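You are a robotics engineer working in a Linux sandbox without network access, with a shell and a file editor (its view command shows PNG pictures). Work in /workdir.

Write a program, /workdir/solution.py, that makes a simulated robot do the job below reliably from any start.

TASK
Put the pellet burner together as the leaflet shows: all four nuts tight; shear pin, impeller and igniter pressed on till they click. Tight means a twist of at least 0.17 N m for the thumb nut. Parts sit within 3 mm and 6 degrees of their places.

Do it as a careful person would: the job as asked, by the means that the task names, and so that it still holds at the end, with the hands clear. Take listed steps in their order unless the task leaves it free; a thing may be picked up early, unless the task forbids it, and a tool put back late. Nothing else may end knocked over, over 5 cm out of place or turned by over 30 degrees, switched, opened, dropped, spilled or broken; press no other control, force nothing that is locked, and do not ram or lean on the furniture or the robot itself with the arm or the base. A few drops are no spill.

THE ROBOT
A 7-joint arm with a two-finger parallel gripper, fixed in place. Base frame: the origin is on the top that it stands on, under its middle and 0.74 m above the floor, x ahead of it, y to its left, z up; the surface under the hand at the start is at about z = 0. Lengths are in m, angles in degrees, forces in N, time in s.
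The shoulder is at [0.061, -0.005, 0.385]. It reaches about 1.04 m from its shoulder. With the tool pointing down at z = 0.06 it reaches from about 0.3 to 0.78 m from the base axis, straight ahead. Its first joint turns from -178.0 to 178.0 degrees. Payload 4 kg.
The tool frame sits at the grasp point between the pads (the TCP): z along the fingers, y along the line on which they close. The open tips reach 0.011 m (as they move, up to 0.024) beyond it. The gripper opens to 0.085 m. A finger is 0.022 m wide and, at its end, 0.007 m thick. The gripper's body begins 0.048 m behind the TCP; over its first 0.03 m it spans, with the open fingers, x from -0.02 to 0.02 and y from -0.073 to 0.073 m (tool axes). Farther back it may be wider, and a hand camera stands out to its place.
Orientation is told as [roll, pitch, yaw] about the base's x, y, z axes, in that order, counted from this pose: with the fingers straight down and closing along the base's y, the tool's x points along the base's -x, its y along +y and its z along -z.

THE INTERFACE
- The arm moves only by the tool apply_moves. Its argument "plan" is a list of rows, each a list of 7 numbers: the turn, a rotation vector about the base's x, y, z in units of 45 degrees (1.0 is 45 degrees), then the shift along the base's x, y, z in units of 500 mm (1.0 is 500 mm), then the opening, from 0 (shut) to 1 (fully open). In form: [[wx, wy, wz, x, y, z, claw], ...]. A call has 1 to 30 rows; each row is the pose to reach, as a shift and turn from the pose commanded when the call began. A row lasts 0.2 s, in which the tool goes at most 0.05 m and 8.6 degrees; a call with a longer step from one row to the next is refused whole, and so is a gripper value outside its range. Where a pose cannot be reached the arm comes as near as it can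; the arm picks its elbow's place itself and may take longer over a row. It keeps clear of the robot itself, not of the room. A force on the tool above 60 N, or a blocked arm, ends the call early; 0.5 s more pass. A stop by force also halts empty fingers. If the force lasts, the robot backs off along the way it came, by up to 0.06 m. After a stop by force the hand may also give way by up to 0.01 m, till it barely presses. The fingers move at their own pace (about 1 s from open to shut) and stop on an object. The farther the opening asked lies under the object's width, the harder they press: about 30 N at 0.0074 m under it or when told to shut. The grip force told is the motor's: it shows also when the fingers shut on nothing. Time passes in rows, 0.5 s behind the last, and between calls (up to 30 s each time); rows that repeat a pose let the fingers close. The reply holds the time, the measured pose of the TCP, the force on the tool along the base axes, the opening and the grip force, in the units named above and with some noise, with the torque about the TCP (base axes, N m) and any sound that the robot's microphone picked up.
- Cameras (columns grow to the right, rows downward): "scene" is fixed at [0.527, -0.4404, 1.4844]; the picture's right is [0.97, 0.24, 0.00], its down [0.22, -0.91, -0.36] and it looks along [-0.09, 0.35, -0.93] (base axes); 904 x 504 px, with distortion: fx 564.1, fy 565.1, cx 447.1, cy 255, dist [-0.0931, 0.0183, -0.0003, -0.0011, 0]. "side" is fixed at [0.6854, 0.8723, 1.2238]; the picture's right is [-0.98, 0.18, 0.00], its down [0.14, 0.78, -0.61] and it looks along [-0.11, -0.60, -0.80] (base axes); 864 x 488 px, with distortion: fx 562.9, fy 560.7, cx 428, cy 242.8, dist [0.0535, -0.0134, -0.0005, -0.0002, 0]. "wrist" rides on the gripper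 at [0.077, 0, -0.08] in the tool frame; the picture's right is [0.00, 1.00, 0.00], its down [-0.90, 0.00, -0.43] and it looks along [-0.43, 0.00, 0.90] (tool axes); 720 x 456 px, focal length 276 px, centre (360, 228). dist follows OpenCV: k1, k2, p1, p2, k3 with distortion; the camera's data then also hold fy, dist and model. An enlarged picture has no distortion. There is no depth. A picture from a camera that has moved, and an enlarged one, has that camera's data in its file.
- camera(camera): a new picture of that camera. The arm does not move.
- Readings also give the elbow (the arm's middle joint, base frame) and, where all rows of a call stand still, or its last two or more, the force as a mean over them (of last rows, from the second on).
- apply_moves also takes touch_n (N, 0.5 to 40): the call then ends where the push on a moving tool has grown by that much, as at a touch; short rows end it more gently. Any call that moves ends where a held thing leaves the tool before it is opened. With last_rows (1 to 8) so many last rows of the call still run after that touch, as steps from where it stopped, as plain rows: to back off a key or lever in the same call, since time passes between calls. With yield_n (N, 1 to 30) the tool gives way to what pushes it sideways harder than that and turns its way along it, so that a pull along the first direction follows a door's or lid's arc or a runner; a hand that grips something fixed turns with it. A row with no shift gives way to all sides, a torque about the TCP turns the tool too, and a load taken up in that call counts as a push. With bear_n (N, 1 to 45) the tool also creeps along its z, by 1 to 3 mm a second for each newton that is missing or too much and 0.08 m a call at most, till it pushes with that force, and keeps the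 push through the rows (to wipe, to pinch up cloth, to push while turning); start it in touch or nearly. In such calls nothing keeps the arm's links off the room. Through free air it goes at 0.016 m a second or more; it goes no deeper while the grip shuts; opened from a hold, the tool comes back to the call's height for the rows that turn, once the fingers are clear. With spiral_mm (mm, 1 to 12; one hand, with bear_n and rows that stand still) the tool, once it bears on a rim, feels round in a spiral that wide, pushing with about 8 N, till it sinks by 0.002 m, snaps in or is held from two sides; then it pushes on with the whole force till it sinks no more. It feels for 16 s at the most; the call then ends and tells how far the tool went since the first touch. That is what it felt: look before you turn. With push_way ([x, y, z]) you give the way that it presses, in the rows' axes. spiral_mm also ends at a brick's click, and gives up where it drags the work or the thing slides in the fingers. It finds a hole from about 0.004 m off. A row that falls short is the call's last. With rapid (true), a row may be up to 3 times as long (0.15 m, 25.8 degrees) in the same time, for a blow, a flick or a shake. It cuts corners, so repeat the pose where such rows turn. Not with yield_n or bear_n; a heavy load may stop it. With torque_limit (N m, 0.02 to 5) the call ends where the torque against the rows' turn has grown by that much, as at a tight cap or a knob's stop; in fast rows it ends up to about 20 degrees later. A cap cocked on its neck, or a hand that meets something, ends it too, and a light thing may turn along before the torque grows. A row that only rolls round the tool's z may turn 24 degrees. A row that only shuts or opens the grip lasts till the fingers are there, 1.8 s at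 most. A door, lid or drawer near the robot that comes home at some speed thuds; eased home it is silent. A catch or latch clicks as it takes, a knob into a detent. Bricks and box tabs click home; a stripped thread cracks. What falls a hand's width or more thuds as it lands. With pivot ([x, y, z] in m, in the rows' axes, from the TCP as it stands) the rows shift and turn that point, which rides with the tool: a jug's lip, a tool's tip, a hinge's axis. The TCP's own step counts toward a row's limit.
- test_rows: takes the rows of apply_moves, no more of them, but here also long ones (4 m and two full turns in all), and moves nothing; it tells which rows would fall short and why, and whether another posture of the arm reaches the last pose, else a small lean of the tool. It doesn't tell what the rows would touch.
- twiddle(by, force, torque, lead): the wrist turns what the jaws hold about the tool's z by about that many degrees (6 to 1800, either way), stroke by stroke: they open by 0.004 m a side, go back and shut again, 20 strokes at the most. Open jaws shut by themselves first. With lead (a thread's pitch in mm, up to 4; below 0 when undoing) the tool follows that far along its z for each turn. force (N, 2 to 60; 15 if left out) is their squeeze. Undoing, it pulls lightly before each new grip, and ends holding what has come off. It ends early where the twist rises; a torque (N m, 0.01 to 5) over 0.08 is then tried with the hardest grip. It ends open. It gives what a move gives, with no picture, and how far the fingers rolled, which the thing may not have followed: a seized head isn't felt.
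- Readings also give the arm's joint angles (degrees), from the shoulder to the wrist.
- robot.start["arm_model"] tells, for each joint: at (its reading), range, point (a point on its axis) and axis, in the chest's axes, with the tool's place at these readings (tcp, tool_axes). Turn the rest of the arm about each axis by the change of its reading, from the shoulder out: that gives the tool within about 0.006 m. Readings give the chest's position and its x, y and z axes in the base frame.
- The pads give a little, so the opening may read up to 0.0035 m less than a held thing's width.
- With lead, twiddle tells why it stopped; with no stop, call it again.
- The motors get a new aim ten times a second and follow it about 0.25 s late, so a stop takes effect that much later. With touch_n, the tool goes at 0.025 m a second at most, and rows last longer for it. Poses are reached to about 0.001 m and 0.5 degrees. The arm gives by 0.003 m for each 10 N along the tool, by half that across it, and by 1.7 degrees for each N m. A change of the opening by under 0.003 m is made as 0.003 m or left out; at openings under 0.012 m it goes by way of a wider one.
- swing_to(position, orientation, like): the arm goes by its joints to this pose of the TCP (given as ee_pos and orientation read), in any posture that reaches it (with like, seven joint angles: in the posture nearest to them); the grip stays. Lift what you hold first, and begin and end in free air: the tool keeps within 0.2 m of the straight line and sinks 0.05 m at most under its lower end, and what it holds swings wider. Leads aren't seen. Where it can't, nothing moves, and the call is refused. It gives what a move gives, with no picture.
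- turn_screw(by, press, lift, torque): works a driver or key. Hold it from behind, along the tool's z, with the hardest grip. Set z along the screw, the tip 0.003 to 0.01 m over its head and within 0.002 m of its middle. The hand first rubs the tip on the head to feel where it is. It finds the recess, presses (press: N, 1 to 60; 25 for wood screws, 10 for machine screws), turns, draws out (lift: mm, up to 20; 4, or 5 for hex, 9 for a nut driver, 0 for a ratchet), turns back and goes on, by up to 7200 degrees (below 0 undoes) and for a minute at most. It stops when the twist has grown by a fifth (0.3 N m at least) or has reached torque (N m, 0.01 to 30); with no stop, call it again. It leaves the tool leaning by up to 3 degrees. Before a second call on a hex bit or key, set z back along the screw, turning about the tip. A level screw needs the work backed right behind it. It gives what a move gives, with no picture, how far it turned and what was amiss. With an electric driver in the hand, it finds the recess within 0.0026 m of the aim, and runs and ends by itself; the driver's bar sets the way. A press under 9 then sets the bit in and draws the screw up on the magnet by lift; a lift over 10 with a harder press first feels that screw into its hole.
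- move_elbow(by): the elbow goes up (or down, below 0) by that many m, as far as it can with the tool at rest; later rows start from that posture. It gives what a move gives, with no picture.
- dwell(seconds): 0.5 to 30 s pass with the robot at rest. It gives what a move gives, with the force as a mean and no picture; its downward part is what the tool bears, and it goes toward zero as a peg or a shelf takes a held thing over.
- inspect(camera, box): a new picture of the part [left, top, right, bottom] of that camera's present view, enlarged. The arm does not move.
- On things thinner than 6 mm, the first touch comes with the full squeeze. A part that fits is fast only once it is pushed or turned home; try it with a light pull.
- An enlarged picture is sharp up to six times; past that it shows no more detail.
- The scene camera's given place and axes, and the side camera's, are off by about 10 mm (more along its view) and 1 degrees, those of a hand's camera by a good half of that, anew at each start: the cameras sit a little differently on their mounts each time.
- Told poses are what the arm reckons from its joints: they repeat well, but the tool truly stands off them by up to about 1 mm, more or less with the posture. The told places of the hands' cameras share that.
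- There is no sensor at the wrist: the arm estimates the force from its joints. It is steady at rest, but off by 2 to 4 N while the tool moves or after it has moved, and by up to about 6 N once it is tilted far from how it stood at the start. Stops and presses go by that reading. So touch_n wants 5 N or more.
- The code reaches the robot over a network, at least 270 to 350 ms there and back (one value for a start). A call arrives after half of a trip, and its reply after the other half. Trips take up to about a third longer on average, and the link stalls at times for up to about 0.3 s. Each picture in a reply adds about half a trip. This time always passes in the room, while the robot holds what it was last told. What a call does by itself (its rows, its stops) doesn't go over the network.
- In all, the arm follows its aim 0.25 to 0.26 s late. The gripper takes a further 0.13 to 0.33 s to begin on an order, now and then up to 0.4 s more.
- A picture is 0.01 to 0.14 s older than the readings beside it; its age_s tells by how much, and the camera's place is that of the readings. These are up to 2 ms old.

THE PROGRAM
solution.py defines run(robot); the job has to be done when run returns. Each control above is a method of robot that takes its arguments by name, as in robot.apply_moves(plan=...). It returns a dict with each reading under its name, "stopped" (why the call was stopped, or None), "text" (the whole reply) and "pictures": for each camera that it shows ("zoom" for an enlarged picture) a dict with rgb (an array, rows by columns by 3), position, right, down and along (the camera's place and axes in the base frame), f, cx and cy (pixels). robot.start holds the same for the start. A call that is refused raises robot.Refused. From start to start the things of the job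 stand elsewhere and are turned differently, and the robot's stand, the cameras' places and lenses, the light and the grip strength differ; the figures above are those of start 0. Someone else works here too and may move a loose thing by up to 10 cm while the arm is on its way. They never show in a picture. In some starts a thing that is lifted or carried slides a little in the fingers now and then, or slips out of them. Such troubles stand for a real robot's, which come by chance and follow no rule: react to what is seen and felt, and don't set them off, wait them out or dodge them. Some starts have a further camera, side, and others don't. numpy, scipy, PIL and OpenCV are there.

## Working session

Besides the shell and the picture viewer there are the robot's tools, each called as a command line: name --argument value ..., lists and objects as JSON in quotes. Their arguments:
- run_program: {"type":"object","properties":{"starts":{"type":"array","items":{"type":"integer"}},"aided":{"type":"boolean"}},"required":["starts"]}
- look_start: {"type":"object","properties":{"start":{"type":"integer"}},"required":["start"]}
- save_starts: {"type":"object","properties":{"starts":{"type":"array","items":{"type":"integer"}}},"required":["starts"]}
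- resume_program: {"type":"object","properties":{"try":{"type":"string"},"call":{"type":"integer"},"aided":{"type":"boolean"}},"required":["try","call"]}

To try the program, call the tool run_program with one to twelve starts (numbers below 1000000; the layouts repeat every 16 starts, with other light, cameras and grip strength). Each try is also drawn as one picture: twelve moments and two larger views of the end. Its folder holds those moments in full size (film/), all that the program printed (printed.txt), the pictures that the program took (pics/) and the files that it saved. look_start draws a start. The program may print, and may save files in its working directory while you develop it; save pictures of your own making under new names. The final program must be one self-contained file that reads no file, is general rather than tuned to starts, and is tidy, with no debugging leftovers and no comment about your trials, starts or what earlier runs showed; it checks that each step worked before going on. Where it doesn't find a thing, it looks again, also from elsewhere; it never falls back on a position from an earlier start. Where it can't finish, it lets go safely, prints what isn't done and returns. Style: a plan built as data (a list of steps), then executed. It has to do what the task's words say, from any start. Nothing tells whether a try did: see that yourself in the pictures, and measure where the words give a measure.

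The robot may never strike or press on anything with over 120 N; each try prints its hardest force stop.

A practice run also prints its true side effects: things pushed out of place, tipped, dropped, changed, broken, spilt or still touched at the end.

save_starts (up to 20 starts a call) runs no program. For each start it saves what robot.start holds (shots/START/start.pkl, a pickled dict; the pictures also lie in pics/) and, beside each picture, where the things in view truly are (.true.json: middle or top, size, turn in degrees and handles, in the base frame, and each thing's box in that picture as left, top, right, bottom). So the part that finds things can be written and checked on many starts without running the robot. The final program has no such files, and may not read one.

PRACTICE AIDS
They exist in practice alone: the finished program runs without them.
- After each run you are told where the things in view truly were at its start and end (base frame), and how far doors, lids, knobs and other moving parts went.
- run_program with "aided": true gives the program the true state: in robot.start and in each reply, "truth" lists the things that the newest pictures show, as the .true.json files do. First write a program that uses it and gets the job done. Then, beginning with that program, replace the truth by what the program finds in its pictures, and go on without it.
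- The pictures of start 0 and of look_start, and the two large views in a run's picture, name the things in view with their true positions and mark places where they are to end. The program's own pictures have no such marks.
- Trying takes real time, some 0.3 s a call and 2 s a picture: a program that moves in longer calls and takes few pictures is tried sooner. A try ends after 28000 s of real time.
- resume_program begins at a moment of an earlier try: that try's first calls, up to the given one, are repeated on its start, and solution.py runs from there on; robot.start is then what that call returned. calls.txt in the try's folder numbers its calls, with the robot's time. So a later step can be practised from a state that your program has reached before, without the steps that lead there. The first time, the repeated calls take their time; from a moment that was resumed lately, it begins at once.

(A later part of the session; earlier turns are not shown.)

```bash
cd /workdir && cat src/d_vision.py src/d_w_search.py
```

```text
# ---------------------------------------------------------------- pictures and fitting

WRIST_CAMERA = pose([0.077, 0, -0.07935], np.array([[0, -0.90275, -0.43016], [1, 0, 0], [0, -0.43016, 0.90275]]))
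WRIST_F, WRIST_SIZE = 276.1, np.array([720.0, 456.0])


class Camera:
    """The wrist camera, whose true place is its told place moved by mount."""

    def __init__(self, told, mount, opening, f=WRIST_F, centre=WRIST_SIZE / 2, size=WRIST_SIZE):
        self.told, self.tool = told, told @ inverse(WRIST_CAMERA)
        self.f, self.centre, self.size = f, centre, size
        self.fingers = (finger_model(round(opening, 3)), self.tool)
        self.set_mount(mount)

    def set_mount(self, mount):
        self.camera = self.told @ mount
        self.eye = self.camera[:3, 3]

    def local(self, points):
        return (points - self.eye) @ self.camera[:3, :3]

    def project(self, points):
        q = self.local(points)
        return q[..., :2] / np.maximum(q[..., 2:], 1e-3) * self.f + self.centre

    def pixel(self, point):
        """The size of a pixel at this point."""
        return max(self.local(point)[2], 0.02) / self.f

    def inside(self, uv, margin=2):
        return np.all((uv > margin) & (uv < self.size - margin), axis=-1)

    def on_level(self, uv, z):
        rays = np.c_[(uv - self.centre) / self.f, np.ones(len(uv))] @ self.camera[:3, :3].T
        return self.eye + rays * ((z - self.eye[2]) / np.minimum(rays[:, 2:], -1e-3))

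    def sees(self, points, others=()):
        """Which points lie in the picture and behind neither the fingers nor the other (model, pose) pairs."""
        seen = self.inside(self.project(points))
        for (model, T), grow in [(self.fingers, 1 * MM)] + [(other, -0.25 * MM) for other in others]:
            back = inverse(T)
            eye, local = apply(back, self.eye), apply(back, points)
            ways = unit(local - eye)
            near = seen & (np.linalg.norm(np.cross(ways, model.middle - eye), axis=1) < model.radius + 2 * MM)
            if near.any():
                seen[near] = ~model.hides(eye, local[near], grow)
        return seen


class View(Camera):
    """A wrist picture."""

    def __init__(self, picture, mount, opening):
        axes = np.stack([picture['right'], picture['down'], picture['along']], 1)
        self.rgb = np.asarray(picture['rgb'])
        super().__init__(pose(picture['position'], Rotation.from_matrix(axes).as_matrix()), mount, opening, picture['f'],
                         np.array([picture['cx'], picture['cy']]), np.array(self.rgb.shape[1::-1]))
        self.fields = {}

    def log(self):
        return cv2.GaussianBlur(np.log(self.rgb.astype(np.float32) + 20), (0, 0), 0.7)

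    def slope(self, axis):
        return cv2.Sobel(self.log, cv2.CV_32F, 1 - axis, axis, scale=0.125)

    def grain(self):
        return float(np.median(np.linalg.norm(self.slope(0)[::3, ::3], axis=2))) + 0.002

    def directions(self):
        """At each pixel: the edge's direction as a doubled-angle vector, and how clear the edge is."""
        gx, gy = self.slope(0), self.slope(1)
        xx, yy, xy = (gx * gx).sum(2), (gy * gy).sum(2), (gx * gy).sum(2)
        return np.dstack([xx - yy, 2 * xy, xx + yy]) / (xx + yy + (3 * self.grain) ** 2)[..., None]

    def covered(self, things, margin=2):
        """A mask of the pixels that the (model, pose) pairs cover."""
        mask = np.zeros(self.rgb.shape[:2], np.uint8)
        for model, T in things:
            for solid in model.solids:
                corners = apply(T, solid.corners)
                if self.local(corners)[:, 2].max() > 0.02:
                    uv = np.clip(self.project(corners), -20000, 20000)
                    cv2.fillConvexPoly(mask, cv2.convexHull(np.int32(uv)), 1)
        return cv2.dilate(mask, np.ones((2 * margin + 1,) * 2, np.uint8)) > 0

    def field(self, blur):
        """The edges' directions, blurred over that many pixels and without those of the fingers."""
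        blur = round(1.2 ** round(np.log(max(blur, 0.6)) / np.log(1.2)), 2)
        if blur not in self.fields:
            blurred = cv2.GaussianBlur(self.directions, (0, 0), blur)
            self.fields[blur] = blurred[..., :2] / (0.6 * blurred[..., 2:] + 0.4) * ~self.covered([self.fingers])[..., None]
        return self.fields[blur]


def sample(image, u, v):
    return cv2.remap(image, np.float32(u - 0.5), np.float32(v - 0.5), cv2.INTER_LINEAR)


def outline(model, T, view, gap, others=None):
    """Points (in the model's frame) every gap along the edges that the view shows, and the edges' normals in the
    picture.  With others None, only the model itself may hide them."""
    eye, e = apply(inverse(T), view.eye), model.edges
    first, second = (((eye - e[:, :3]) * e[:, k:k + 3]).sum(1) > 0 for k in (6, 9))
    e = e[np.where(e[:, 12] > 0, first != second, first | second)]
    along = e[:, 3:6] - e[:, :3]
    length = np.linalg.norm(np.cross(along, unit(eye - e[:, :3])), axis=1) + 1e-9
    ends = np.cumsum(length)
    marks = np.arange(gap / 2, ends[-1], gap)
    index = np.searchsorted(ends, marks)
    points = e[index, 3:6] - along[index] * ((ends[index] - marks) / length[index])[:, None]
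    keep = ~model.hides(eye, points)
    if others is not None:
        keep &= view.sees(apply(T, points), others)
    points, along = points[keep], unit(along[index][keep])
    way = unit(view.project(apply(T, points + 1e-4 * along)) - view.project(apply(T, points)))
    return points, np.c_[-way[:, 1], way[:, 0]]


def doubled(normals):
    return np.c_[normals[:, 0] ** 2 - normals[:, 1] ** 2, 2 * normals[:, 0] * normals[:, 1]]


def scan(model, T, shifts, view, blur, gap, others=None):
    """How well the model's edges match the picture at pose T moved by each of the shifts (1 is perfect)."""
    points, normals = outline(model, T, view, gap, others)
    if len(points) < 5:
        return np.zeros(len(shifts))
    q = np.float32(view.local(apply(T, points)))
    directions = view.field(blur / view.pixel(apply(T, model.middle)))
    wanted, scores = np.float32(doubled(normals) - doubled(normals).mean(0)).ravel(), []
    for part in np.array_split(np.float32(shifts @ view.camera[:3, :3]), len(shifts) // 2000 + 1):
        scale = view.f / np.maximum(q[:, 2] + part[:, 2:], 1e-3)
        u, v = ((q[:, k] + part[:, k:k + 1]) * scale + view.centre[k] for k in (0, 1))
        scores.append(sample(directions, u, v).reshape(len(part), -1) @ wanted / len(points))
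    return np.concatenate(scores)


def grid(*spans, step):
    """All points within plus or minus the spans."""
    axes = [np.arange(-int(span / step), int(span / step) + 1) * step for span in spans]
    return np.stack(np.meshgrid(*axes, indexing='ij'), -1).reshape(-1, len(spans))


def find_edges(view, uv, normals, reach):
    """Offset along each normal to the likeliest edge within reach pixels, and how clear that edge is."""
    steps = np.arange(-np.ceil(reach) - 1, np.ceil(reach) + 1.1, 0.5)
    across = np.c_[normals[:, 1], -normals[:, 0]]
    spots = uv[:, None] + normals[:, None] * steps[:, None]
    profile = sum(sample(view.log, *np.moveaxis(spots + k * across[:, None], 2, 0)) for k in (-1.5, 0, 1.5)) / 3
    slope = np.linalg.norm(profile[:, 2:] - profile[:, :-2], axis=2)
    before, here, after, steps = slope[:, :-2], slope[:, 1:-1], slope[:, 2:], steps[2:-2]
    merit = np.where((here >= before) & (here > after), np.sqrt(here) * np.exp(-1.4 * (steps / reach) ** 2), 0)
    best = (np.arange(len(uv)), merit.argmax(1))
    bend = np.minimum(before[best] - 2 * here[best] + after[best], -1e-9)
    clear = np.clip((here[best] - 1.5 * view.grain) / (8 * view.grain), 0, 1) * (merit[best] > 0)
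    return steps[best[1]] + np.clip(0.25 * (before[best] - after[best]) / bend, -0.5, 0.5), clear


def edge_misses(model, T, view, reach, others):
    """Edge points, the normals of their planes of sight, how far beside them the picture's edges lie, weights."""
    pixel = view.pixel(apply(T, model.middle))
    gap = max(3 * pixel, model.radius / 60)
    points, normals = outline(model, T, view, gap, others)
    if len(points) == 0:
        return np.zeros((0, 3)), np.zeros((0, 3)), np.zeros(0), np.zeros(0)
    points = apply(T, points)
    uv, depth = view.project(points), view.local(points)[:, 2]
    offset, clear = find_edges(view, uv, normals, max(reach / pixel, 1.8))
    lateral = np.c_[normals, -((uv - view.centre) / view.f * normals).sum(1)] @ view.camera[:3, :3].T
    noise = 0.15 * MM + 0.2 * depth / view.f
    return points, lateral, offset * depth / view.f, clear * gap / (5 * MM) / noise ** 2


def robust_solve(J, miss, weight, scale, stiffness, strain):
    """Least squares that disregards misses well beyond scale, with a spring on each unknown."""
    step = np.zeros(J.shape[1])
    for soft in (4, 2, 1, 1, 1):
        w = weight / (1 + ((miss - J @ step) / (soft * scale)) ** 2) ** 2
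        step = np.linalg.solve(J.T @ (J * w[:, None]) + np.diag(stiffness), J.T @ (w * miss) - stiffness * strain)
    return step


def spread(x, y, z, roll, pitch, yaw):
    """How far a fit may stray from its first guess: mm along and degrees about three axes."""
    return np.r_[np.array([x, y, z]) * MM, np.radians([roll, pitch, yaw])]


def refine(model, T, views, stray, reaches, others=(), axes=np.eye(3), guess=None, pivot=None):
    """Moves pose T until the model's edges lie on those of the views; stray tells how far from guess, in axes."""
    guess = T if guess is None else guess
    pivot = model.middle if pivot is None else pivot
    for reach in reaches:
        found = [edge_misses(model, T, view, reach * MM, others) for view in views]
        points, lateral, miss, weight = (np.concatenate(column) for column in zip(*found))
        centre = apply(T, pivot)
        J = np.hstack([lateral @ axes, np.cross(points - centre, lateral) @ axes])
        strain = np.r_[(centre - apply(guess, pivot)) @ axes, np.radians(turn_of(T @ inverse(guess))) @ axes]
        scale = max(0.4 * reach * MM, 0.7 * min(view.pixel(centre) for view in views))
        step = robust_solve(J, miss, weight, scale, 1 / stray ** 2, strain)
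        T = shifted(turned(T, np.degrees(axes @ step[3:]), centre), axes @ step[:3])
    return T


def match(model, T, views, others=()):
    """The share of the model's visible edges that the views bear out, and the share of them that is visible."""
    hits, seen, whole = 0.0, 0, 0
    for view in views:
        pixel = view.pixel(apply(T, model.middle))
        gap = max(2 * pixel, model.radius / 60)
        points, normals = outline(model, T, view, gap)
        shown = view.sees(apply(T, points), others)
        whole += len(points)
        if shown.any():
            uv, normals = view.project(apply(T, points[shown])), normals[shown]
            slack = max(0.35 * MM / pixel, 0.9)
            offset, clear = find_edges(view, uv, normals, 2.5 * slack)
            uv = uv + normals * offset[:, None]
            facing = (unit(sample(view.field(0.8), uv[:, :1], uv[:, 1:])[:, 0]) * doubled(normals)).sum(1)
            hits += (np.minimum(2 * clear, 1) * (facing > 0.75) * np.exp(-0.5 * (offset / slack) ** 2)).sum()
            seen += shown.sum()
    return hits / max(seen, 1), seen / max(whole, 1)


def fit_chassis(view, guess, reach):
    """The chassis' pose in one view whose camera may be off, within about reach of the guess."""
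    shifts = grid(reach, reach, reach, step=reach / 7)
    best = shifts[scan(CHASSIS, guess, shifts, view, reach / 10, 8 * MM, ()).argmax()]
    return refine(CHASSIS, shifted(guess, best), [view], spread(10, 10, 10, 1.5, 1.5, 2), (6, 5, 4, 3, 2, 1.5, 1, 1))


def find_chassis(view):
    """The likeliest pose of the chassis in a view from high above, and how well it matches."""
    below = view.on_level(view.centre[None], DECK * MM)[0]
    shifts = grid(0.6, 0.6, 0, step=0.01)
    shifts = shifts[view.inside(view.project(below + shifts), 20)]
    trials = []
    for yaw in range(0, 360, 3):
        scores = scan(CHASSIS, pose(below, yaw=yaw), shifts, view, 5 * MM, 22 * MM)
        trials.append((scores.max(), pose(below + shifts[scores.argmax()], yaw=yaw)))
    trials.sort(key=lambda trial: -trial[0])
    places = [T @ pose(yaw=half) for _, T in trials[:12] for half in (0, 180)]
    fits = [refine(CHASSIS, T, [view], spread(20, 20, 15, 0.7, 0.7, 5), (14, 10, 7, 5, 3, 3)) for T in places]
    return max(((T, np.prod(np.power(match(CHASSIS, T, [view]), [1, 0.3]))) for T in fits), key=lambda fit: fit[1])


def calibrate(views, fits):
    """The level chassis' pose and the camera's offset from its told place that explain the chassis' fits best."""
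    marks = grid(0.16, 0.08, 0, step=0.04)
    shown = [view.inside(view.project(apply(T, marks))) for view, T in zip(views, fits)]
    seen = [view.local(apply(T, marks[keep])) for view, T, keep in zip(views, fits, shown)]

    def unpack(x):
        return pose([x[0], x[1], DECK * MM], yaw=x[2]), pose(x[3:6], turn(x[6:9]))

    def misses(x):
        chassis, mount = unpack(x)
        rows = [x[3:6] / 0.02, x[6:9] / 2]
        for view, keep, q in zip(views, shown, seen):
            p = apply(inverse(view.told @ mount) @ chassis, marks[keep])
            rows.append(((p[:, :2] / p[:, 2:] - q[:, :2] / q[:, 2:]) / 0.004).ravel())
        return np.concatenate(rows)

    return unpack(least_squares(misses, np.r_[fits[0][:2, 3], yaw_of(fits[0]), np.zeros(6)], x_scale='jac',
                                loss='soft_l1', f_scale=0.5).x)
# ---------------------------------------------------------------- finding things on the table

HUES = {'table': (0, 0), 'grey': (-0.145, 0.13), 'yellow': (0, -0.46), 'red': (0.8, 0.06), 'blue': (-0.57, 0.53),
        'wood': (0.12, -0.16)}


def colour_masks(view, table):
    """A mask for each colour name; table holds points that show the bare table for the most part."""
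    smooth = cv2.GaussianBlur(np.log(view.rgb.astype(np.float32) + 12), (0, 0), 1.5)
    uv = view.project(table)
    smooth -= np.median(sample(smooth, uv[:, :1], uv[:, 1:])[:, 0], 0)
    light, hue = smooth[..., 1], smooth[..., ::2] - smooth[..., 1:2]
    nearest = np.argmin([np.linalg.norm(hue - np.float32(value), axis=2) for value in HUES.values()], 0)
    masks = {name: nearest == k for k, name in enumerate(HUES)}
    masks['grey'] |= masks['table'] & (np.abs(light) > 0.9)
    masks['dark'], masks['white'] = masks['grey'] & (light < -0.3), masks['grey'] & (light > 0.1)
    masks['steel'] = masks['grey'] & (light > -0.8)
    masks['orange'] = masks['red'] | masks['yellow'] | masks['wood']
    return masks


def mask_at(mask, uv):
    column, row = np.clip(uv, 0, np.array(mask.shape[::-1]) - 1).astype(int).T
    return mask[row, column]


def colour_match(model, T, view, masks, others):
    """The share of the model's coloured faces that has the right colour in the view."""
    eye = apply(inverse(T), view.eye)
    points = model.low + (model.high - model.low) * np.random.default_rng(0).random((400, 3))
    entry = model.entry(eye, points)
    shown = np.isfinite(entry.min(1)) & view.sees(apply(T, points), others)
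    colours = np.array([solid.colour or '' for solid in model.solids])[entry.argmin(1)][shown]
    uv = view.project(apply(T, points[shown]))
    right = sum(mask_at(masks[colour], uv[colours == colour]).sum() for colour in set(colours) - {''})
    return right / max((colours != '').sum(), 1)


def search(kind, model, rest, view, masks, spots, others):
    """Likely poses, with their scores, of a part that lies like rest with its middle over one of the spots."""
    middle = apply(rest, model.middle)
    grown = cv2.morphologyEx(np.uint8(masks[kind.colour]), cv2.MORPH_OPEN, np.ones((3, 3), np.uint8))
    grown = cv2.morphologyEx(grown, cv2.MORPH_CLOSE, np.ones((35, 35), np.uint8))
    grown = cv2.dilate(grown, np.ones((7 + 6 * (tilt_of(rest) > 1),) * 2, np.uint8)) > 0
    spots = spots[mask_at(grown, view.project(spots + middle[2] * UP))]
    cells = np.unique(np.floor(spots / [0.08, 0.08, 0.05]), axis=0, return_inverse=True)[1]
    yaws = np.arange(0, max(kind.period, 1) if abs(rest[2, 2]) > 0.99 else 360, min(15, 0.42 / model.radius))
    trials = []
    for cell in set(cells):
        here = spots[cells == cell]
        centre, best = here.mean(0), []
        for yaw in yaws:
            T = pose(centre, yaw=yaw) @ shifted(rest, -middle * [1, 1, 0])
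            scores = scan(model, T, here - centre, view, 1.6 * MM, model.radius / 10)
            best.append((scores.max(), shifted(T, here[scores.argmax()] - centre)))
        trials += sorted(best, key=lambda trial: -trial[0])[:3]
    found = []
    for _, T in sorted(trials, key=lambda trial: -trial[0])[:6 + 3 * kind.count]:
        T = refine(model, T, [view], spread(5, 5, 1, 0.5, 0.5, 8), (4, 3, 2, 2), others)
        hit, seen = match(model, T, [view], others)
        found.append((hit / kind.usual * min(1, seen / 0.75) * colour_match(model, T, view, masks, others) ** 0.5, T))
    return found


def find_leaflet(chassis, views):
    """It stands behind the fan's side of the chassis and faces it."""
    shifts = grid(0.25, 0.07, 0, step=0.005) @ chassis[:3, :3].T
    sheet, trials = apply(chassis @ at_mm(0, 240, -DECK), LEAFLET.wire), []
    views = sorted(views, key=lambda view: -view.sees(sheet, [(BASE, np.eye(4))]).sum())[:2]
    for yaw in range(-12, 13, 2):
        T = chassis @ at_mm(0, 240, -DECK) @ pose(yaw=yaw)
        scores = sum(scan(LEAFLET, T, shifts, view, 3 * MM, 8 * MM) for view in views)
        trials.append((scores.max(), shifted(T, shifts[scores.argmax()])))
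    T = max(trials, key=lambda trial: trial[0])[1]
    return refine(LEAFLET, T, views, spread(10, 10, 0.1, 0.01, 0.01, 3), (8, 6, 4, 3))
```

```bash
cd /workdir && cat src/h_scout.py
```

```text
# ---------------------------------------------------------------- looking

SURE, LIKELY, POSSIBLE = 0.8, 0.62, 0.3      # scores of a match
STATION_HEIGHT = 0.48


def overlap(one, other):
    """Whether two things would take up the same room."""
    if np.linalg.norm(one.middle - other.middle) > one.kind.model.radius + other.kind.model.radius:
        return False
    if {one.kind.name, other.kind.name} in ({'auger', 'rest'}, {'stand', 'pin'}, {'stand', 'igniter'}):
        return False
    outlines = [cv2.convexHull(np.float32(thing.corners[:, :2] / MM)) for thing in (one, other)]
    return cv2.intersectConvexConvex(*outlines)[0] > 0.3 * min(map(cv2.contourArea, outlines))


def variants(kind, T):
    """The turns that a thing may have which was found at pose T: one on its side is easily mistaken end for end."""
    centre = apply(T, np.array(kind.balance or (0, 0, 0)) * MM)
    if kind.rolls:
        return [turned(T @ pose(rotation=turn([roll, 0, 0])), yaw * UP, centre) for roll in range(0, 360, 45) for yaw in range(-9, 10, 3)]
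    yaws = range(0, 360, 6) if 20 < tilt_of(T) < 160 else (0, -4, 4, -8, 8) if kind.period else (0,)
    return [turned(T, yaw * UP, centre) for yaw in yaws]


def screwed(kind, T):
    """All poses of the auger on the line of pose T, either way round, but for a shift along it."""
    centre = pose(np.array(kind.balance) * MM)
    return [T @ centre @ pose(rotation=turn([roll, 0, 0])) @ pose(yaw=flip) @ inverse(centre)
            for flip in (0, 180) for roll in range(0, 360, 10)]


def by_label(fan, T, view, others):
    """The fan's faces differ only by the blue label on the upper one.  Of the poses that look like T, this is the one
    nearest to its present pose that has the label on the side where the view shows it."""
    def facing(T):
        return unit(view.eye - apply(T, fan.kind.model.middle)) @ T[:3, 2]

    def blueness(points):
        uv = view.project(points)
        return np.median(sample(view.log, uv[:, :1], uv[:, 1:])[:, 0] @ [-1, 0, 1])

    poses = [T @ flip @ alike for flip in (np.eye(4), pose(25 * MM * UP, turn([180, 0, 0]))) for alike in fan.kind.alike]
    front = max(poses, key=facing)
    hub, frame = (apply(front, np.c_[circle(r), np.full(24, 25)] * MM) for r in (5, 28.5))
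    if facing(front) > 0.25 and view.sees(hub, others).all():
        poses = [T for T in poses if (facing(T) > 0) == (blueness(hub) > blueness(frame) + 0.25)]
    return min(poses, key=lambda T: angle_between(T, fan.pose))


class Scout:
    """Finds the chassis and the things round it, and keeps their poses true."""

    def __init__(self, hand):
        self.hand, self.kinematics = hand, hand.kinematics
        self.bench, self.leads, self.stations, self.in_stand = None, [], [], set(IN_STAND)

    def station(self, bearing, radius, lean=25.5):
        return hand_pose(self.kinematics.shoulder * [1, 1, 0] + radius * heading(bearing) + STATION_HEIGHT * UP, bearing, lean)

    def set_up(self):
        """Finds the chassis, and from several pictures of it how the camera sits on its mount."""
        hand, first = self.hand, self.kinematics.bearing(self.hand.tool[:3, 3])
        inward = -35 if first > 0 else 35
        for T in [self.station(first + k * inward, *spot) for spot in ((0.36, 16), (0.46, 25.5)) for k in (0, 1, 2)]:
            hand.swing(T)
            hand.go([T])
            view = hand.look()
            chassis, score = find_chassis(view)
            if score > 0.48:
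                self.bench = hand.bench = Bench(self.kinematics, pose([*chassis[:2, 3], DECK * MM], yaw=yaw_of(chassis)))
                if self.calibrate([view]):
                    return
        raise Trouble('the chassis was not found')

    def calibrate(self, views):
        hand, guess = self.hand, self.bench.chassis
        bearing = self.kinematics.bearing(guess[:3, 3])
        fits = [fit_chassis(views[0], guess, 0.028)]
        for side, height in ((-100, 0.27), (0, 0.2), (100, 0.22), (50, 0.3), (-50, 0.22), (0, 0.32)):
            hand.travel(self.kinematics.within_reach(hand_pose([*guess[:2, 3], height], bearing + side)))
            view = hand.look()
            T = fit_chassis(view, guess, 0.028)
            hit, seen = match(CHASSIS, T, [view])
            if hit > 0.5 and seen > 0.55:
                views, fits = views + [view], fits + [T]
            if len(views) == 4:
                self.bench.chassis, hand.mount = calibrate(views, fits)
                return True
        return False

    def missing(self):
        counts = {kind: kind.count - sum(thing.kind is kind for thing in self.bench.things) for kind in KINDS.values()}
        return [kind for kind, count in counts.items() if count > 0 and kind.name not in self.in_stand]

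    def model_of(self, kind):
        return filled_stand(self.in_stand) if kind.name == 'stand' else kind.model

    def next_stations(self):
        """Places to look from, not used before, that together show the whole table."""
        bench, spots = self.bench, self.bench.spots(0.04) + 0.015 * UP
        spots = spots[np.min([model.distance(apply(inverse(T), spots)) for model, T in bench.furniture()], 0) > 0.015]
        options = []
        for bearing, radius, lean in itertools.product(range(-120, 121, 10), (0.3, 0.42, 0.55), (25.5, 10)):
            T = self.station(bearing, radius, lean)
            fresh = all(apart(T, used) > 0.07 for used in self.stations)
            at_ease = np.isfinite(self.kinematics.strain(T)) and self.kinematics.posture(T)[1] > -12
            if fresh and at_ease and self.hand.room(T) >= TRAVEL_ROOM:
                camera = Camera(T @ WRIST_CAMERA, self.hand.mount, FULL_OPENING)
                near = np.linalg.norm((spots - camera.eye)[:, :2], axis=1) < 0.42
                options.append((T, near & camera.inside(camera.project(spots), 25) & camera.sees(spots, bench.furniture())))
        chosen, unseen = [], np.ones(len(spots), bool)
        while options and len(chosen) < 5:
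            T, shown = max(options, key=lambda option: (option[1] & unseen).sum())
            if (shown & unseen).sum() < 8:
                break
            chosen.append(T)
            unseen &= ~shown
        self.stations += chosen
        return sorted(chosen, key=lambda T: self.kinematics.bearing(T[:3, 3]))

    def note_leads(self, view, centre, reach, fallen):
        """Notes where in the view, within reach of centre, each missing thing may lie; if it may have fallen,
        then also on its side or on the chassis."""
        bench, others = self.bench, self.bench.bodies()

        def shown(spots, cover):
            spots = spots[view.inside(view.project(spots), 5)]
            return spots[~mask_at(view.covered(cover + [view.fingers]), view.project(spots + 0.015 * UP))]

        spots = shown(bench.spots(0.004), others)
        if len(spots) < 100:
            return
        masks = colour_masks(view, spots[::len(spots) // 500 + 1])
        if fallen:
            spots = np.vstack([spots, shown(apply(bench.chassis, grid(0.18, 0.097, 0, step=0.004)), others[1:])])
        spots = spots[np.linalg.norm((spots - centre)[:, :2], axis=1) < reach]
        for kind in self.missing():
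            rests = [shifted(kind.rests[0], 3 * MM * UP)] if kind.rolls else kind.rests if fallen else kind.rests[:1]
            for rest in rests:
                found = search(kind, self.model_of(kind), rest, view, masks, spots, others)
                self.leads += [Thing(kind, T, score - tilt_of(rest) / 2000) for score, T in found if score > POSSIBLE]

    def follow_leads(self):
        """Takes the best leads for true; a doubtful one only after a closer look."""
        leads, self.leads, refuted = sorted(self.leads, key=lambda lead: -lead.score), [], []
        for lead in leads:
            doubts = [other for other in refuted if other.kind is lead.kind]
            if lead.kind not in self.missing() or any(overlap(lead, other) for other in self.bench.things + doubts):
                continue
            if lead.score < SURE and lead.kind.name in ('rest', 'mug'):
                if lead.score > LIKELY:
                    self.admit(lead)
            elif lead.score >= SURE or (len(doubts) < 3 and self.visit(lead)):
                self.admit(lead)
            else:
                refuted.append(lead)

    def admit(self, thing):
        self.bench.things.append(thing)
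        if thing.kind.name == 'stand':
            self.bench.things += [Thing(KINDS[name], thing.pose @ IN_STAND[name]) for name in sorted(self.in_stand)]

    def visit(self, thing, attempt=0):
        self.hand.travel(self.hand.viewpoint(thing.middle, 0.26, attempt))
        return self.refit(thing, self.hand.look(thing.corners, 0.02), 8 * MM) > LIKELY

    def resting_poses(self, thing, eye):
        """The poses, near its present one and on the same line of sight, in which a thing can lie at rest."""
        if thing.kind.name in self.in_stand:
            yield thing.pose
        elif not thing.kind.rolls:
            on_chassis = CHASSIS.distance((apply(inverse(self.bench.chassis), thing.middle) * [1, 1, 0])[None])[0] <= MM
            for rest in thing.kind.rests:
                up = max((thing.pose[:3, :3] @ (rest @ alike)[2, :3] for alike in thing.kind.alike), key=lambda up: up[2])
                angle, sight = np.degrees(np.arccos(min(up[2], 1))), thing.middle - eye
                if angle < 30:
                    T = turned(thing.pose, angle * unit(np.cross(up, UP)), thing.middle)
                    yield shifted(T, sight * (on_chassis * DECK * MM - apply(T, thing.kind.model.wire)[:, 2].min()) / sight[2])

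    def best_fit(self, kind, guesses, shifts, stray, view, others):
        """The best (score, pose) that comes of the guesses, each moved by one of the shifts."""
        model, trials, fits = self.model_of(kind), [], []
        for T in guesses:
            scores = scan(model, T, shifts, view, 1.2 * MM, model.radius / 20, others)
            trials.append((scores.max(), shifted(T, shifts[scores.argmax()])))
        for _, T in sorted(trials, key=lambda trial: -trial[0])[:len(trials) // 8 + 1][:8]:
            T = refine(model, T, [view], stray, (3, 2, 1.5, 1, 1), others, turn(yaw_of(T) * UP))
            hit, seen = match(model, T, [view], others)
            sunk = max(0.0, -2 - apply(T, model.wire)[:, 2].min() / MM)
            fits.append((hit / kind.usual * min(1, seen / 0.5) - sunk / 12, T))
        return max(fits, key=lambda fit: fit[0])

    def fit_near(self, thing, view, reach):
        """The best (score, pose) of a lying thing within reach of its present pose."""
        kind, shifts = thing.kind, grid(reach, reach, 0, step=1.5 * MM)
        others = self.bench.furniture() if kind.name == 'stand' else self.bench.bodies([thing])
        resting, free = spread(3, 3, 0.4, 0.4, 0.4, 4), spread(3, 3, 2, 4 + 8 * kind.rolls, 4, 4)
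        fits = [self.best_fit(kind, variants(kind, T), shifts, resting, view, others) for T in self.resting_poses(thing, view.eye)]
        score, T = max(fits, key=lambda fit: fit[0], default=(-np.inf, None))
        if score < SURE and kind.grips:
            fit = self.best_fit(kind, variants(kind, thing.pose), shifts, free, view, others)
            score, T = fit if fit[0] > score + 0.1 else (score, T)
        if kind.rolls:
            along = grid(0.04, 0, 0, step=0.5 * MM) @ T[:3, :3].T
            score, T = max((score, T), self.best_fit(kind, screwed(kind, T), along, free, view, others), key=lambda fit: fit[0])
        return score, T

    def refit(self, thing, view, reach):
        """Fits a lying thing anew within about reach of its pose, and tells how well it matches."""
        score, T = self.fit_near(thing, view, reach)
        if score < SURE:
            score, T = max((score, T), self.fit_near(thing, view, 2 * reach), key=lambda fit: fit[0])
        if score > LIKELY:
            thing.pose = by_label(thing, T, view, self.bench.bodies([thing])) if thing.kind.name == 'fan' else T
        thing.score = score
        return score

    def needed(self):
        return [kind for kind in self.missing() if kind.name not in ('rest', 'mug')]

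    def survey(self, fallen=False):
        """Looks over the whole table, from new places each time, until all parts are found."""
        self.stations = []
        for attempt in range(3):
            views = []
            for T in self.next_stations():
                with contextlib.suppress(Trouble):
                    self.hand.travel(T)
                    views.append(self.hand.panorama())
            if self.bench.leaflet is None and views:
                self.bench.leaflet = find_leaflet(self.bench.chassis, views)
            while views:
                self.note_leads(views[-1], views.pop().eye, 0.55, fallen or attempt == 2)
            self.follow_leads()
            if not self.needed():
                return
        raise Trouble('not found: ' + ', '.join(kind.name for kind in self.needed()))

    def forget(self, thing):
        """Gives a thing up for lost, with the stand and all in it if it is one of these."""
        names = self.in_stand | {'stand'}
        lost = [other for other in self.bench.things if other.kind.name in names] if thing.kind.name in names else [thing]
        self.bench.things = [other for other in self.bench.things if other not in lost]

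    def look_round(self, place):
        """Finds anew what is missing or has been moved: round this place first, then everywhere."""
        place = place * [1, 1, 0]
        for attempt in range(2):
            self.hand.travel(self.hand.viewpoint(place, 0.36, attempt))
            view = self.hand.panorama()
            for thing in self.bench.loose():
                near = np.linalg.norm((thing.middle - place)[:2]) < 0.22 and thing.kind.name not in self.in_stand
                shown = view.sees(thing.corners, self.bench.bodies([thing])).mean() > 0.8
                if near and shown and self.refit(thing, view, 4 * MM) < LIKELY:
                    self.forget(thing)
            self.note_leads(view, place, 0.3, True)
            self.leads += [Thing(KINDS[name], stand.pose @ T, POSSIBLE)
                           for stand in self.bench.named('stand') for name, T in IN_STAND.items()]
            self.follow_leads()
            if not self.needed():
                return
        self.survey(True)

    def find_again(self, thing):
        name = thing.kind.name
        if name in self.in_stand:
            self.in_stand.remove(name)
            if not self.visit(self.bench.named('stand')[0]):
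                self.in_stand.add(name)
        self.forget(thing)
        self.look_round(thing.middle)

    def follow_up(self, thing):
        """Finds out from here how a thing lies that has just been let go or pushed, and looks for it if it is gone."""
        if self.refit(thing, self.hand.look(thing.corners, 0.02), 12 * MM) < LIKELY:
            self.find_again(thing)
```

```bash
cd /workdir && cat src/i_fitter.py
```

```text
# ---------------------------------------------------------------- taking and fitting parts

TOUCH = 6.0                # N
PRESSES = (22, 31, 40)     # N, tried in turn on a part that has to click
CLICKS = ('click', 'snap')
HOVER = 8.0                # mm between a carried part and its seat's entry while it is lined up
PITCH = 0.85               # mm by which a nut sinks in a turn of the hand
CORNER_RISE = 1.2 * MM     # by which the corners of a tight nut push the pads apart, at well over 0.17 N m
NUDGES = ((0, 0), (1, 0), (-1, 0), (0, 1), (0, -1), (0, 0), (1.8, 0), (-1.8, 0))     # mm aside, for tries at a seat


@dataclass
class Release:
    """How a part is let go: its turn in the seat, how many mm above it, and the opening."""
    turn: np.ndarray
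    drop: float
    opening: float


class Fitter:
    """Carries out one step of the plan.  After a Trouble, fit goes on from wherever the part then is."""

    def __init__(self, scout, step):
        self.scout, self.hand, self.step, self.fitted = scout, scout.hand, step, None
        self.parkings = self.entries = self.fastenings = self.troubles = 0
        self.nudges = itertools.cycle(NUDGES)

    @property
    def bench(self):
        return self.hand.bench

    def fit(self):
        step = self.step
        waiting = [thing for thing in self.bench.named(step.part) if self.in_place(thing, step.tight)]
        if waiting and not self.hand.load and self.fastenings < 2:
            thing = waiting[0]
        else:
            self.take()
            thing, self.fastenings = self.put_in(), 0
        if not self.clicked():
            self.check(thing, step.tight)
            if step.fasten:
                self.fastenings += 1
                getattr(self, step.fasten)(thing)
        thing.pose = shifted(self.seated_like(thing), (thing.pose - self.seat())[:3, 3] * [1, 1, 0])
        self.fitted, thing.seated = thing, inverse(self.bench.chassis) @ thing.pose

    def reopen(self):
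        """Has the step gone through again: its part is looked at, and fitted anew if it has left its place."""
        self.fitted.seated, self.fitted = None, None

    # ---- the seat

    def seat(self):
        hosts = self.bench.named(self.step.host, fitted=True)
        host = hosts[0].pose if hosts else self.bench.chassis
        return pose(host[:3, 3], yaw=yaw_of(host)) @ self.step.seat

    def mouth(self):
        """The seat, moved sideways under the hole of the step's guide."""
        guides, seat = self.bench.named(self.step.guide, fitted=True), self.seat()
        return shifted(seat, (guides[0].pose - seat)[:3, 3] * [1, 1, 0]) if guides else seat

    def seated_like(self, thing):
        """The pose in the seat that is headed as the thing is now."""
        seat = min((self.seat() @ alike for alike in thing.kind.alike), key=lambda T: angle_between(T, thing.pose))
        return turned(seat, turn_of(thing.pose @ inverse(seat)) * UP, seat[:3, 3])

    def height_of(self, thing):
        """How many mm the thing stands over its seat."""
        return (thing.pose - self.seat())[2, 3] / MM

    def in_place(self, thing, too_high):
        miss = (thing.pose - self.seat())[:3, 3] / MM
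        miss[2] -= np.clip(miss[2], 0, too_high)
        seats = [self.seated_like(thing)] if thing.kind.period <= 60 else [self.seat() @ alike for alike in thing.kind.alike]
        return np.linalg.norm(miss) < 2.6 and min(angle_between(T, thing.pose) for T in seats) < (8 if too_high else 5)

    def sight_seat(self, views):
        """Measures the chassis and the parts that the seat is on from here."""
        bench = self.bench
        others = [thing.body for thing in bench.things]
        bench.place_chassis(refine(CHASSIS, bench.chassis, views, spread(2, 2, 1, 0.02, 0.02, 0.3), (3, 2, 1.2, 0.8, 0.8), others))
        for host in bench.named(self.step.host, fitted=True) + bench.named(self.step.guide, fitted=True):
            host.pose = refine(*host.body, views, spread(0.7, 0.7, 0.2, 0.1, 0.1, 1), (2, 1.2, 0.8, 0.6), bench.bodies([host]))

    def check(self, thing, too_high):
        """Makes sure, by looking from here and if need be from elsewhere, that a part which has been let go is in place."""
        hand, model, guess = self.hand, thing.kind.model, self.seated_like(thing)
        lifts, others = np.arange(-2, 12, 0.7)[:, None] * MM * UP, self.bench.bodies([thing])
        for attempt in range(3):
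            thing.pose = guess
            if attempt:
                hand.travel(hand.viewpoint(thing.middle, 0.22, attempt))
            view = hand.look(thing.corners, 0.012)
            scores = scan(model, guess, lifts, view, MM, model.radius / 25, others) - 8 * abs(lifts[:, 2] - 0.6 * too_high * MM)
            thing.pose = refine(model, shifted(guess, lifts[scores.argmax()]), [view], spread(0.7, 0.7, 1.5, 1, 1, 2),
                                (2.5, 1.8, 1.2, 0.8, 0.8), others)
            thing.score = match(model, thing.pose, [view], others)[0] / thing.kind.usual
            if thing.score > LIKELY and self.in_place(thing, too_high):
                return
        self.scout.follow_up(thing)
        raise Trouble(f'the {thing.kind.name} does not sit in its place')

    # ---- choosing a hold

    def hidden(self, thing, tool):
        """Whether other parts would stand between the camera and the way into the seat."""
        entry = self.step.entry * MM * UP
        eye = apply(shifted(tool, entry + HOVER * MM * UP), WRIST_CAMERA[:3, 3])
        mouth = self.seat()[None, :3, 3] + entry + 3 * MM * UP
        return any(model.hides(apply(inverse(T), eye), apply(inverse(T), mouth))[0] for model, T in self.bench.bodies([thing]))

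    def release_for(self, thing, hold, known):
        """The cost of fitting a thing that is held so, and how to let go of it; known keeps what was worked out."""
        seat, drops, best = self.seat(), self.step.drops, (np.inf, None)
        for drop, alike in itertools.product(drops, thing.kind.alike):
            tool, fall = shifted(seat, drop * MM * UP) @ alike @ hold.tool, 2 * drop / max(4, *drops)
            if fall < best[0] and -tool[2, 2] > STEEPEST:
                key = (tuple(np.round(tool[:3] * [300, 300, 300, 3000]).ravel()), hold.width)
                if key not in known:
                    cost, opening = set_cost(self.bench, thing, tool, hold.width)
                    known[key] = cost + 1.5 * (np.isfinite(cost) and self.hidden(thing, tool)), opening
                cost, opening = known[key]
                if cost + fall < best[0]:
                    best = (cost + fall, Release(alike, drop, opening))
        return best

    def release(self):
        """How to let go of the load in its seat; None if it cannot be fitted as it is held."""
        return self.release_for(self.hand.load, self.hand.hold(), {})[1]

    def choose(self):
        """The part for this step, a hold on it and the opening to come with.  If no hold lets it be fitted well,
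        the hold is one with which it can be laid down better.  None if there is no hold at all."""
        known, things = {}, self.bench.named(self.step.part)

        def to_seat(option):
            later = self.release_for(*option, known)[0]
            cost, opening = pick_cost(self.bench, *option) if np.isfinite(later) else (np.inf, None)
            return cost + later, opening

        def to_table(option):
            later = best_rest(option[0].kind, option[1])[0]
            cost, opening = pick_cost(self.bench, *option) if np.isfinite(later) else (np.inf, None)
            return cost + later, opening

        best = None
        for rolled in (False, True):
            if best is None or best[0] > 6:
                options = [(hold.cost, (thing, hold)) for thing in things for hold in possible_holds(thing, rolled)]
                best = cheapest(options, to_seat, best)
                best = cheapest([(cost + 7 + 5 * self.parkings, option) for cost, option in options], to_table, best)
        return best and (*best[1], best[2])

    def fitting_holds(self, thing):
        """Some of the best holds with which the thing, lying as it does, could be fitted."""
        known, holds = {}, sorted(possible_holds(thing, False), key=lambda hold: hold.cost)
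        good = (hold for hold in holds if self.release_for(thing, hold, known)[0] < 5)
        return list(itertools.islice(good, 0, 72 if thing.kind.period <= 60 else 12, 6 if thing.kind.period <= 60 else 1))

    # ---- taking

    def take(self):
        """Ends with the part in the hand, held so that it can be fitted."""
        hand = self.hand
        if hand.load and hand.holds() and self.entries < 2 and self.release() and hand.lift_off():
            return
        for _ in range(5):
            self.free_hand()
            if not self.bench.named(self.step.part):
                self.scout.survey(fallen=True)
            choice = self.choose()
            thing = self.bench.named(self.step.part)[0]
            if choice:
                self.fetch(*choice)
                if self.release():
                    return
            elif not self.scout.visit(thing, self.troubles):
                self.scout.find_again(thing)
            elif self.choose() is None:
                self.push_clear(thing)
        raise Trouble(f'the {self.step.part} cannot be held so that it fits')

    def reach_in(self, hover, tool):
        hand = self.hand
        hand.go([hover, between(hover, tool, 0.25)])
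        if not hand.follow([tool], step=0.005, touch_n=TOUCH):
            hand.go([hover])
            self.scout.look_round(tool[:3, 3])
            raise Trouble('the fingers met something on their way')

    def fetch(self, thing, hold, opening):
        hand, name, before = self.hand, thing.kind.name, thing.pose
        hand.travel(hover_over(thing, thing.pose @ hold.coming))
        hand.grip(opening)
        if self.scout.refit(thing, hand.look(thing.corners, 0.03), 12 * MM) < LIKELY:
            self.scout.find_again(thing)
            raise Trouble(f'the {name} was not where it had been')
        cost, opening = pick_cost(self.bench, thing, hold, 0.2 * MM)
        if np.isinf(cost) or angle_between(before, thing.pose) > 20:
            raise Trouble(f'the {name} needs another hold')
        if abs(opening - hand.opening) > MM:
            hand.grip(opening)
        tool = thing.pose @ hold.coming
        hover = hover_over(thing, tool)
        self.reach_in(hover, tool)
        miss = (inverse(hand.tool) @ tool)[:3, 3] * [1, 0, 1]
        hand.load_width, hand.told, self.entries = hold.width, '', 0
        hand.grip(0.0)
        if not hand.holds():
            hand.grip(opening)
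            hand.go([hover])
            raise Trouble(f'the fingers did not close on the {name}')
        hand.load, hand.in_hand = thing, pose(miss) @ inverse(hold.tool)
        self.scout.in_stand.discard(name)
        if not hand.lift_off():
            raise Trouble(f'the {name} did not come up')
        self.gauge(hand.look(thing.corners, 0.015))

    def push_clear(self, thing):
        """Pushes a thing that cannot be held where it lies to a freer place."""
        hand = self.hand
        tool, shift = best_push(self.bench, thing)
        hand.travel(backed(tool, 0.08))
        hand.grip(0.0)
        self.reach_in(backed(tool, 0.08), tool)
        hand.follow([shifted(tool, shift)], step=0.005, touch_n=SNAG)
        thing.pose = shifted(thing.pose, (hand.tool - tool)[:3, 3] * [1, 1, 0] - 0.006 * unit(shift))
        back = shifted(hand.aim, -0.006 * unit(shift))
        hand.go([back, backed(back, 0.08)])
        hand.grip(0.06)
        self.scout.follow_up(thing)

    def gauge(self, view):
        """Measures how the load lies in the fingers, where it may have slid."""
        hand, load = self.hand, self.hand.load
        model, axes, guess = load.kind.model, view.tool[:3, :3], view.tool @ hand.in_hand
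        pads = apply(inverse(guess), view.tool[:3, 3] + 0.015 * axes[:, 2])
        shifts, slid = grid(0.012, 0, 0.012, step=MM) @ axes.T, guess
        for axis, angles in ((1, (5, 10, 16)), (0, (3, 6, 12, 18)), (2, (3, 6))):
            trials = []
            for angle in (0, *angles, *np.negative(angles)):
                T = turned(slid, angle * axes[:, axis], apply(slid, pads))
                scores = scan(model, T, shifts, view, MM, model.radius / 25, ()) - 4 * np.linalg.norm(shifts, axis=1)
                trials.append((scores.max() - abs(angle) / 400, shifted(T, shifts[scores.argmax()])))
            slid = max(trials, key=lambda trial: trial[0])[1]
        others = self.bench.bodies([load])
        fits = [refine(model, T, [view], stray, (2.5, 1.8, 1.2, 0.8, 0.6, 0.6), others, axes, pivot=pads)
                for T, stray in ((guess, spread(1, 0.5, 0.4, 0.7, 1.2, 1)), (slid, spread(4, 1, 4, 2, 6, 2)))]
        scores = [match(model, T, [view], others)[0] / load.kind.usual for T in fits]
        best = int(scores[1] > scores[0] + 0.08)
        if scores[best] < 0.4:
            raise Trouble(f'the {load.kind.name} is not seen in the fingers')
        hand.in_hand, load.pose = inverse(view.tool) @ fits[best], fits[best]

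    # ---- letting go

    def sink(self, by, force=TOUCH):
        """Lowers the load by that many mm, or until it bears."""
        hand = self.hand
        hand.follow([shifted(hand.aim, -by * MM * UP)], step=0.003, touch_n=force)
        if not hand.holds():
            raise Trouble(f'the {hand.load.kind.name} has left the fingers')

    def let_go(self, opening, back=0.02):
        hand, thing = self.hand, self.hand.load
        hand.load = None
        hand.grip(opening)
        hand.go([backed(hand.aim, back)], step=0.015)
        return thing

    def lay_aside(self):
        """Lays the load on a free place of the table, as nearly upright as its hold allows."""
        hand, load, hold = self.hand, self.hand.load, self.hand.hold()
        _, rest, stays = best_rest(load.kind, hold)
        if rest is None:
            rest = shifted(load.pose, -load.middle * [1, 1, 0] - load.corners[:, 2].min() * UP)
        load.pose = pose(load.middle * [1, 1, 0]) @ rest
        place, opening = parking_place(self.bench, load, hold, rest, self.fitting_holds(load) if stays else [])
        hand.travel(shifted(place, 0.025 * UP) @ hold.tool)
        self.sink(28)
        self.parkings += 1
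        self.scout.follow_up(self.let_go(opening, 0.05))

    def free_hand(self):
        """Gets rid of what the hand still holds, or finds what it has lost."""
        hand = self.hand
        if hand.load and hand.holds() and hand.lift_off():
            self.lay_aside()
        elif hand.load:
            self.scout.follow_up(self.let_go(min(hand.load_width + 0.01, FULL_OPENING), 0.04))

    # ---- putting in

    def line_up(self):
        """Brings the load over the mouth of its seat, and tells how to let go of it."""
        hand, load = self.hand, self.hand.load
        for _ in range(4):
            release = self.release()
            if release is None:
                raise Trouble(f'the {load.kind.name} cannot be fitted as it is held')
            above = at_mm(0, 0, self.step.entry + HOVER) @ release.turn
            hand.travel(self.mouth() @ above @ inverse(hand.in_hand), touch_n=TOUCH + 3)
            close = hand.look(np.vstack([load.corners, load.corners - HOVER * MM * UP]), 0.008)
            self.gauge(close)
            self.sight_seat([close, hand.look()])
            wanted = self.mouth() @ above
            if apart(wanted, load.pose) < 2.5 * MM and angle_between(wanted, load.pose) < 2.5:
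                return release
        raise Trouble(f'the {load.kind.name} does not come into line')

    def enter(self, release):
        """Lowers the load through the mouth into its seat; False if it is held up on the way."""
        hand, step, load = self.hand, self.step, self.hand.load
        nudge = pose(yaw=yaw_of(hand.tool @ WRIST_CAMERA) + 90)[:3, :2] @ next(self.nudges) * MM
        above = at_mm(0, 0, max(step.entry, release.drop) + 2.5) @ release.turn
        tool = shifted(self.mouth() @ above, nudge) @ inverse(hand.in_hand)
        hand.go([tool])
        hand.settle(tool)
        if step.guide:
            self.sink(self.height_of(load) - step.entry + 7, step.push)
            if self.height_of(load) > step.entry - 2.5:
                return False
            hand.go([shifted(hand.aim, 0.7 * (self.seat() - self.mouth())[:3, 3])])
        self.sink(self.height_of(load) - (release.drop or -2.5), step.push)
        return self.height_of(load) <= release.drop + step.tight + 2

    def put_in(self):
        """Lowers the load into its seat, pushes it home if it is one that clicks, and lets go of it."""
        hand, step = self.hand, self.step
        self.entries += 1
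        for _ in range(4):
            release = self.line_up()
            if self.enter(release):
                if step.fasten == 'press_home':
                    self.push_down(shifted(hand.aim, -self.height_of(hand.load) * MM * UP))
                return self.let_go(release.opening)
            hand.go([shifted(hand.aim, (step.entry + HOVER - self.height_of(hand.load)) * MM * UP)], step=0.01)
        raise Trouble(f'the {step.part} does not go in')

    # ---- making fast

    def clicked(self):
        return self.step.fasten == 'press_home' and self.hand.was_told(*CLICKS)

    def push_down(self, home):
        """Pushes, harder each time, until there is a click; with the part home, the tool is at that pose."""
        hand = self.hand
        for force in PRESSES:
            if not self.clicked():
                if hand.follow([shifted(home, -(3 + 0.55 * force) * MM * UP)], step=0.0015, touch_n=force):
                    hand.follow([hand.tool])

    def press_home(self, thing):
        """Presses on the part's top with the shut fingers until it clicks."""
        hand, bench, down = self.hand, self.bench, -self.height_of(thing) * MM * UP
        poses = fingertip_poses(bench, apply(thing.pose, thing.kind.model.high * UP))
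        best = cheapest([(cost + angle_between(T, hand.aim) / 200, T) for cost, T in poses],
                        lambda T: (0 if bench.hand_gap(shifted(T, down), 0, [thing]) > 3 * MM else np.inf, None))
        if best is None:
            raise Trouble(f'there is no room to press the {thing.kind.name}')
        tool = best[1]
        hand.go([backed(hand.aim, 0.015)])
        hand.travel(shifted(tool, 0.008 * UP))
        hand.grip(0.0)
        self.push_down(shifted(tool, down))
        hand.go([shifted(tool, 0.015 * UP)])
        hand.grip(0.035)
        if not self.clicked():
            raise Trouble(f'the {thing.kind.name} does not click')

    def rides_over(self, path):
        """Twists along the path, row by row, until the pads ride over the nut's corners; False if the nut goes along."""
        hand, narrowest = self.hand, self.hand.width
        for T in strides([hand.aim, *path], 0.045, 7.6):
            hand.go([T])
            if hand.width > narrowest + CORNER_RISE:
                return True
            narrowest = min(narrowest, hand.width)
        return False

    def screw_down(self, nut):
        """Turns the nut down its stud, stroke by stroke, until it has withstood the pads twice."""
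        hand, stroke, width = self.hand, best_stroke(self.bench, nut), nut.kind.grips[0].width * MM
        height, sunk, stops, squeeze = self.height_of(nut), 0.0, 0, 0.0
        hand.travel(backed(stroke[0], 0.03))
        hand.grip(width + STROKE_PLAY)
        self.reach_in(backed(stroke[0], 0.03), stroke[0])
        hand.load_width = width
        while stops < 2 and sunk < height + 2.5:
            poses = [shifted(T, -min(sunk, height) * MM * UP) for T in stroke]
            hand.go(poses[round(angle_between(hand.aim, poses[0]) / STROKE_STEP)::-1])
            hand.grip(squeeze)
            if not hand.holds():
                break
            squeeze = width - 4 * MM if hand.reply['grip_force'] > 35 else squeeze
            path = [hand.aim @ inverse(poses[0]) @ T for T in poses[1:]]
            if sunk > height - 0.9:
                stops += self.rides_over(path)
            else:
                hand.go(path)
            sunk += PITCH * angle_between(hand.tool, poses[0]) / 360
            hand.grip(width + STROKE_PLAY)
        hand.grip(width + STROKE_PLAY)
        hand.go([backed(hand.aim, 0.025)])
        self.check(nut, 0 if stops == 2 else self.step.tight)
        if stops < 2:
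            raise Trouble('the nut does not come tight')
```

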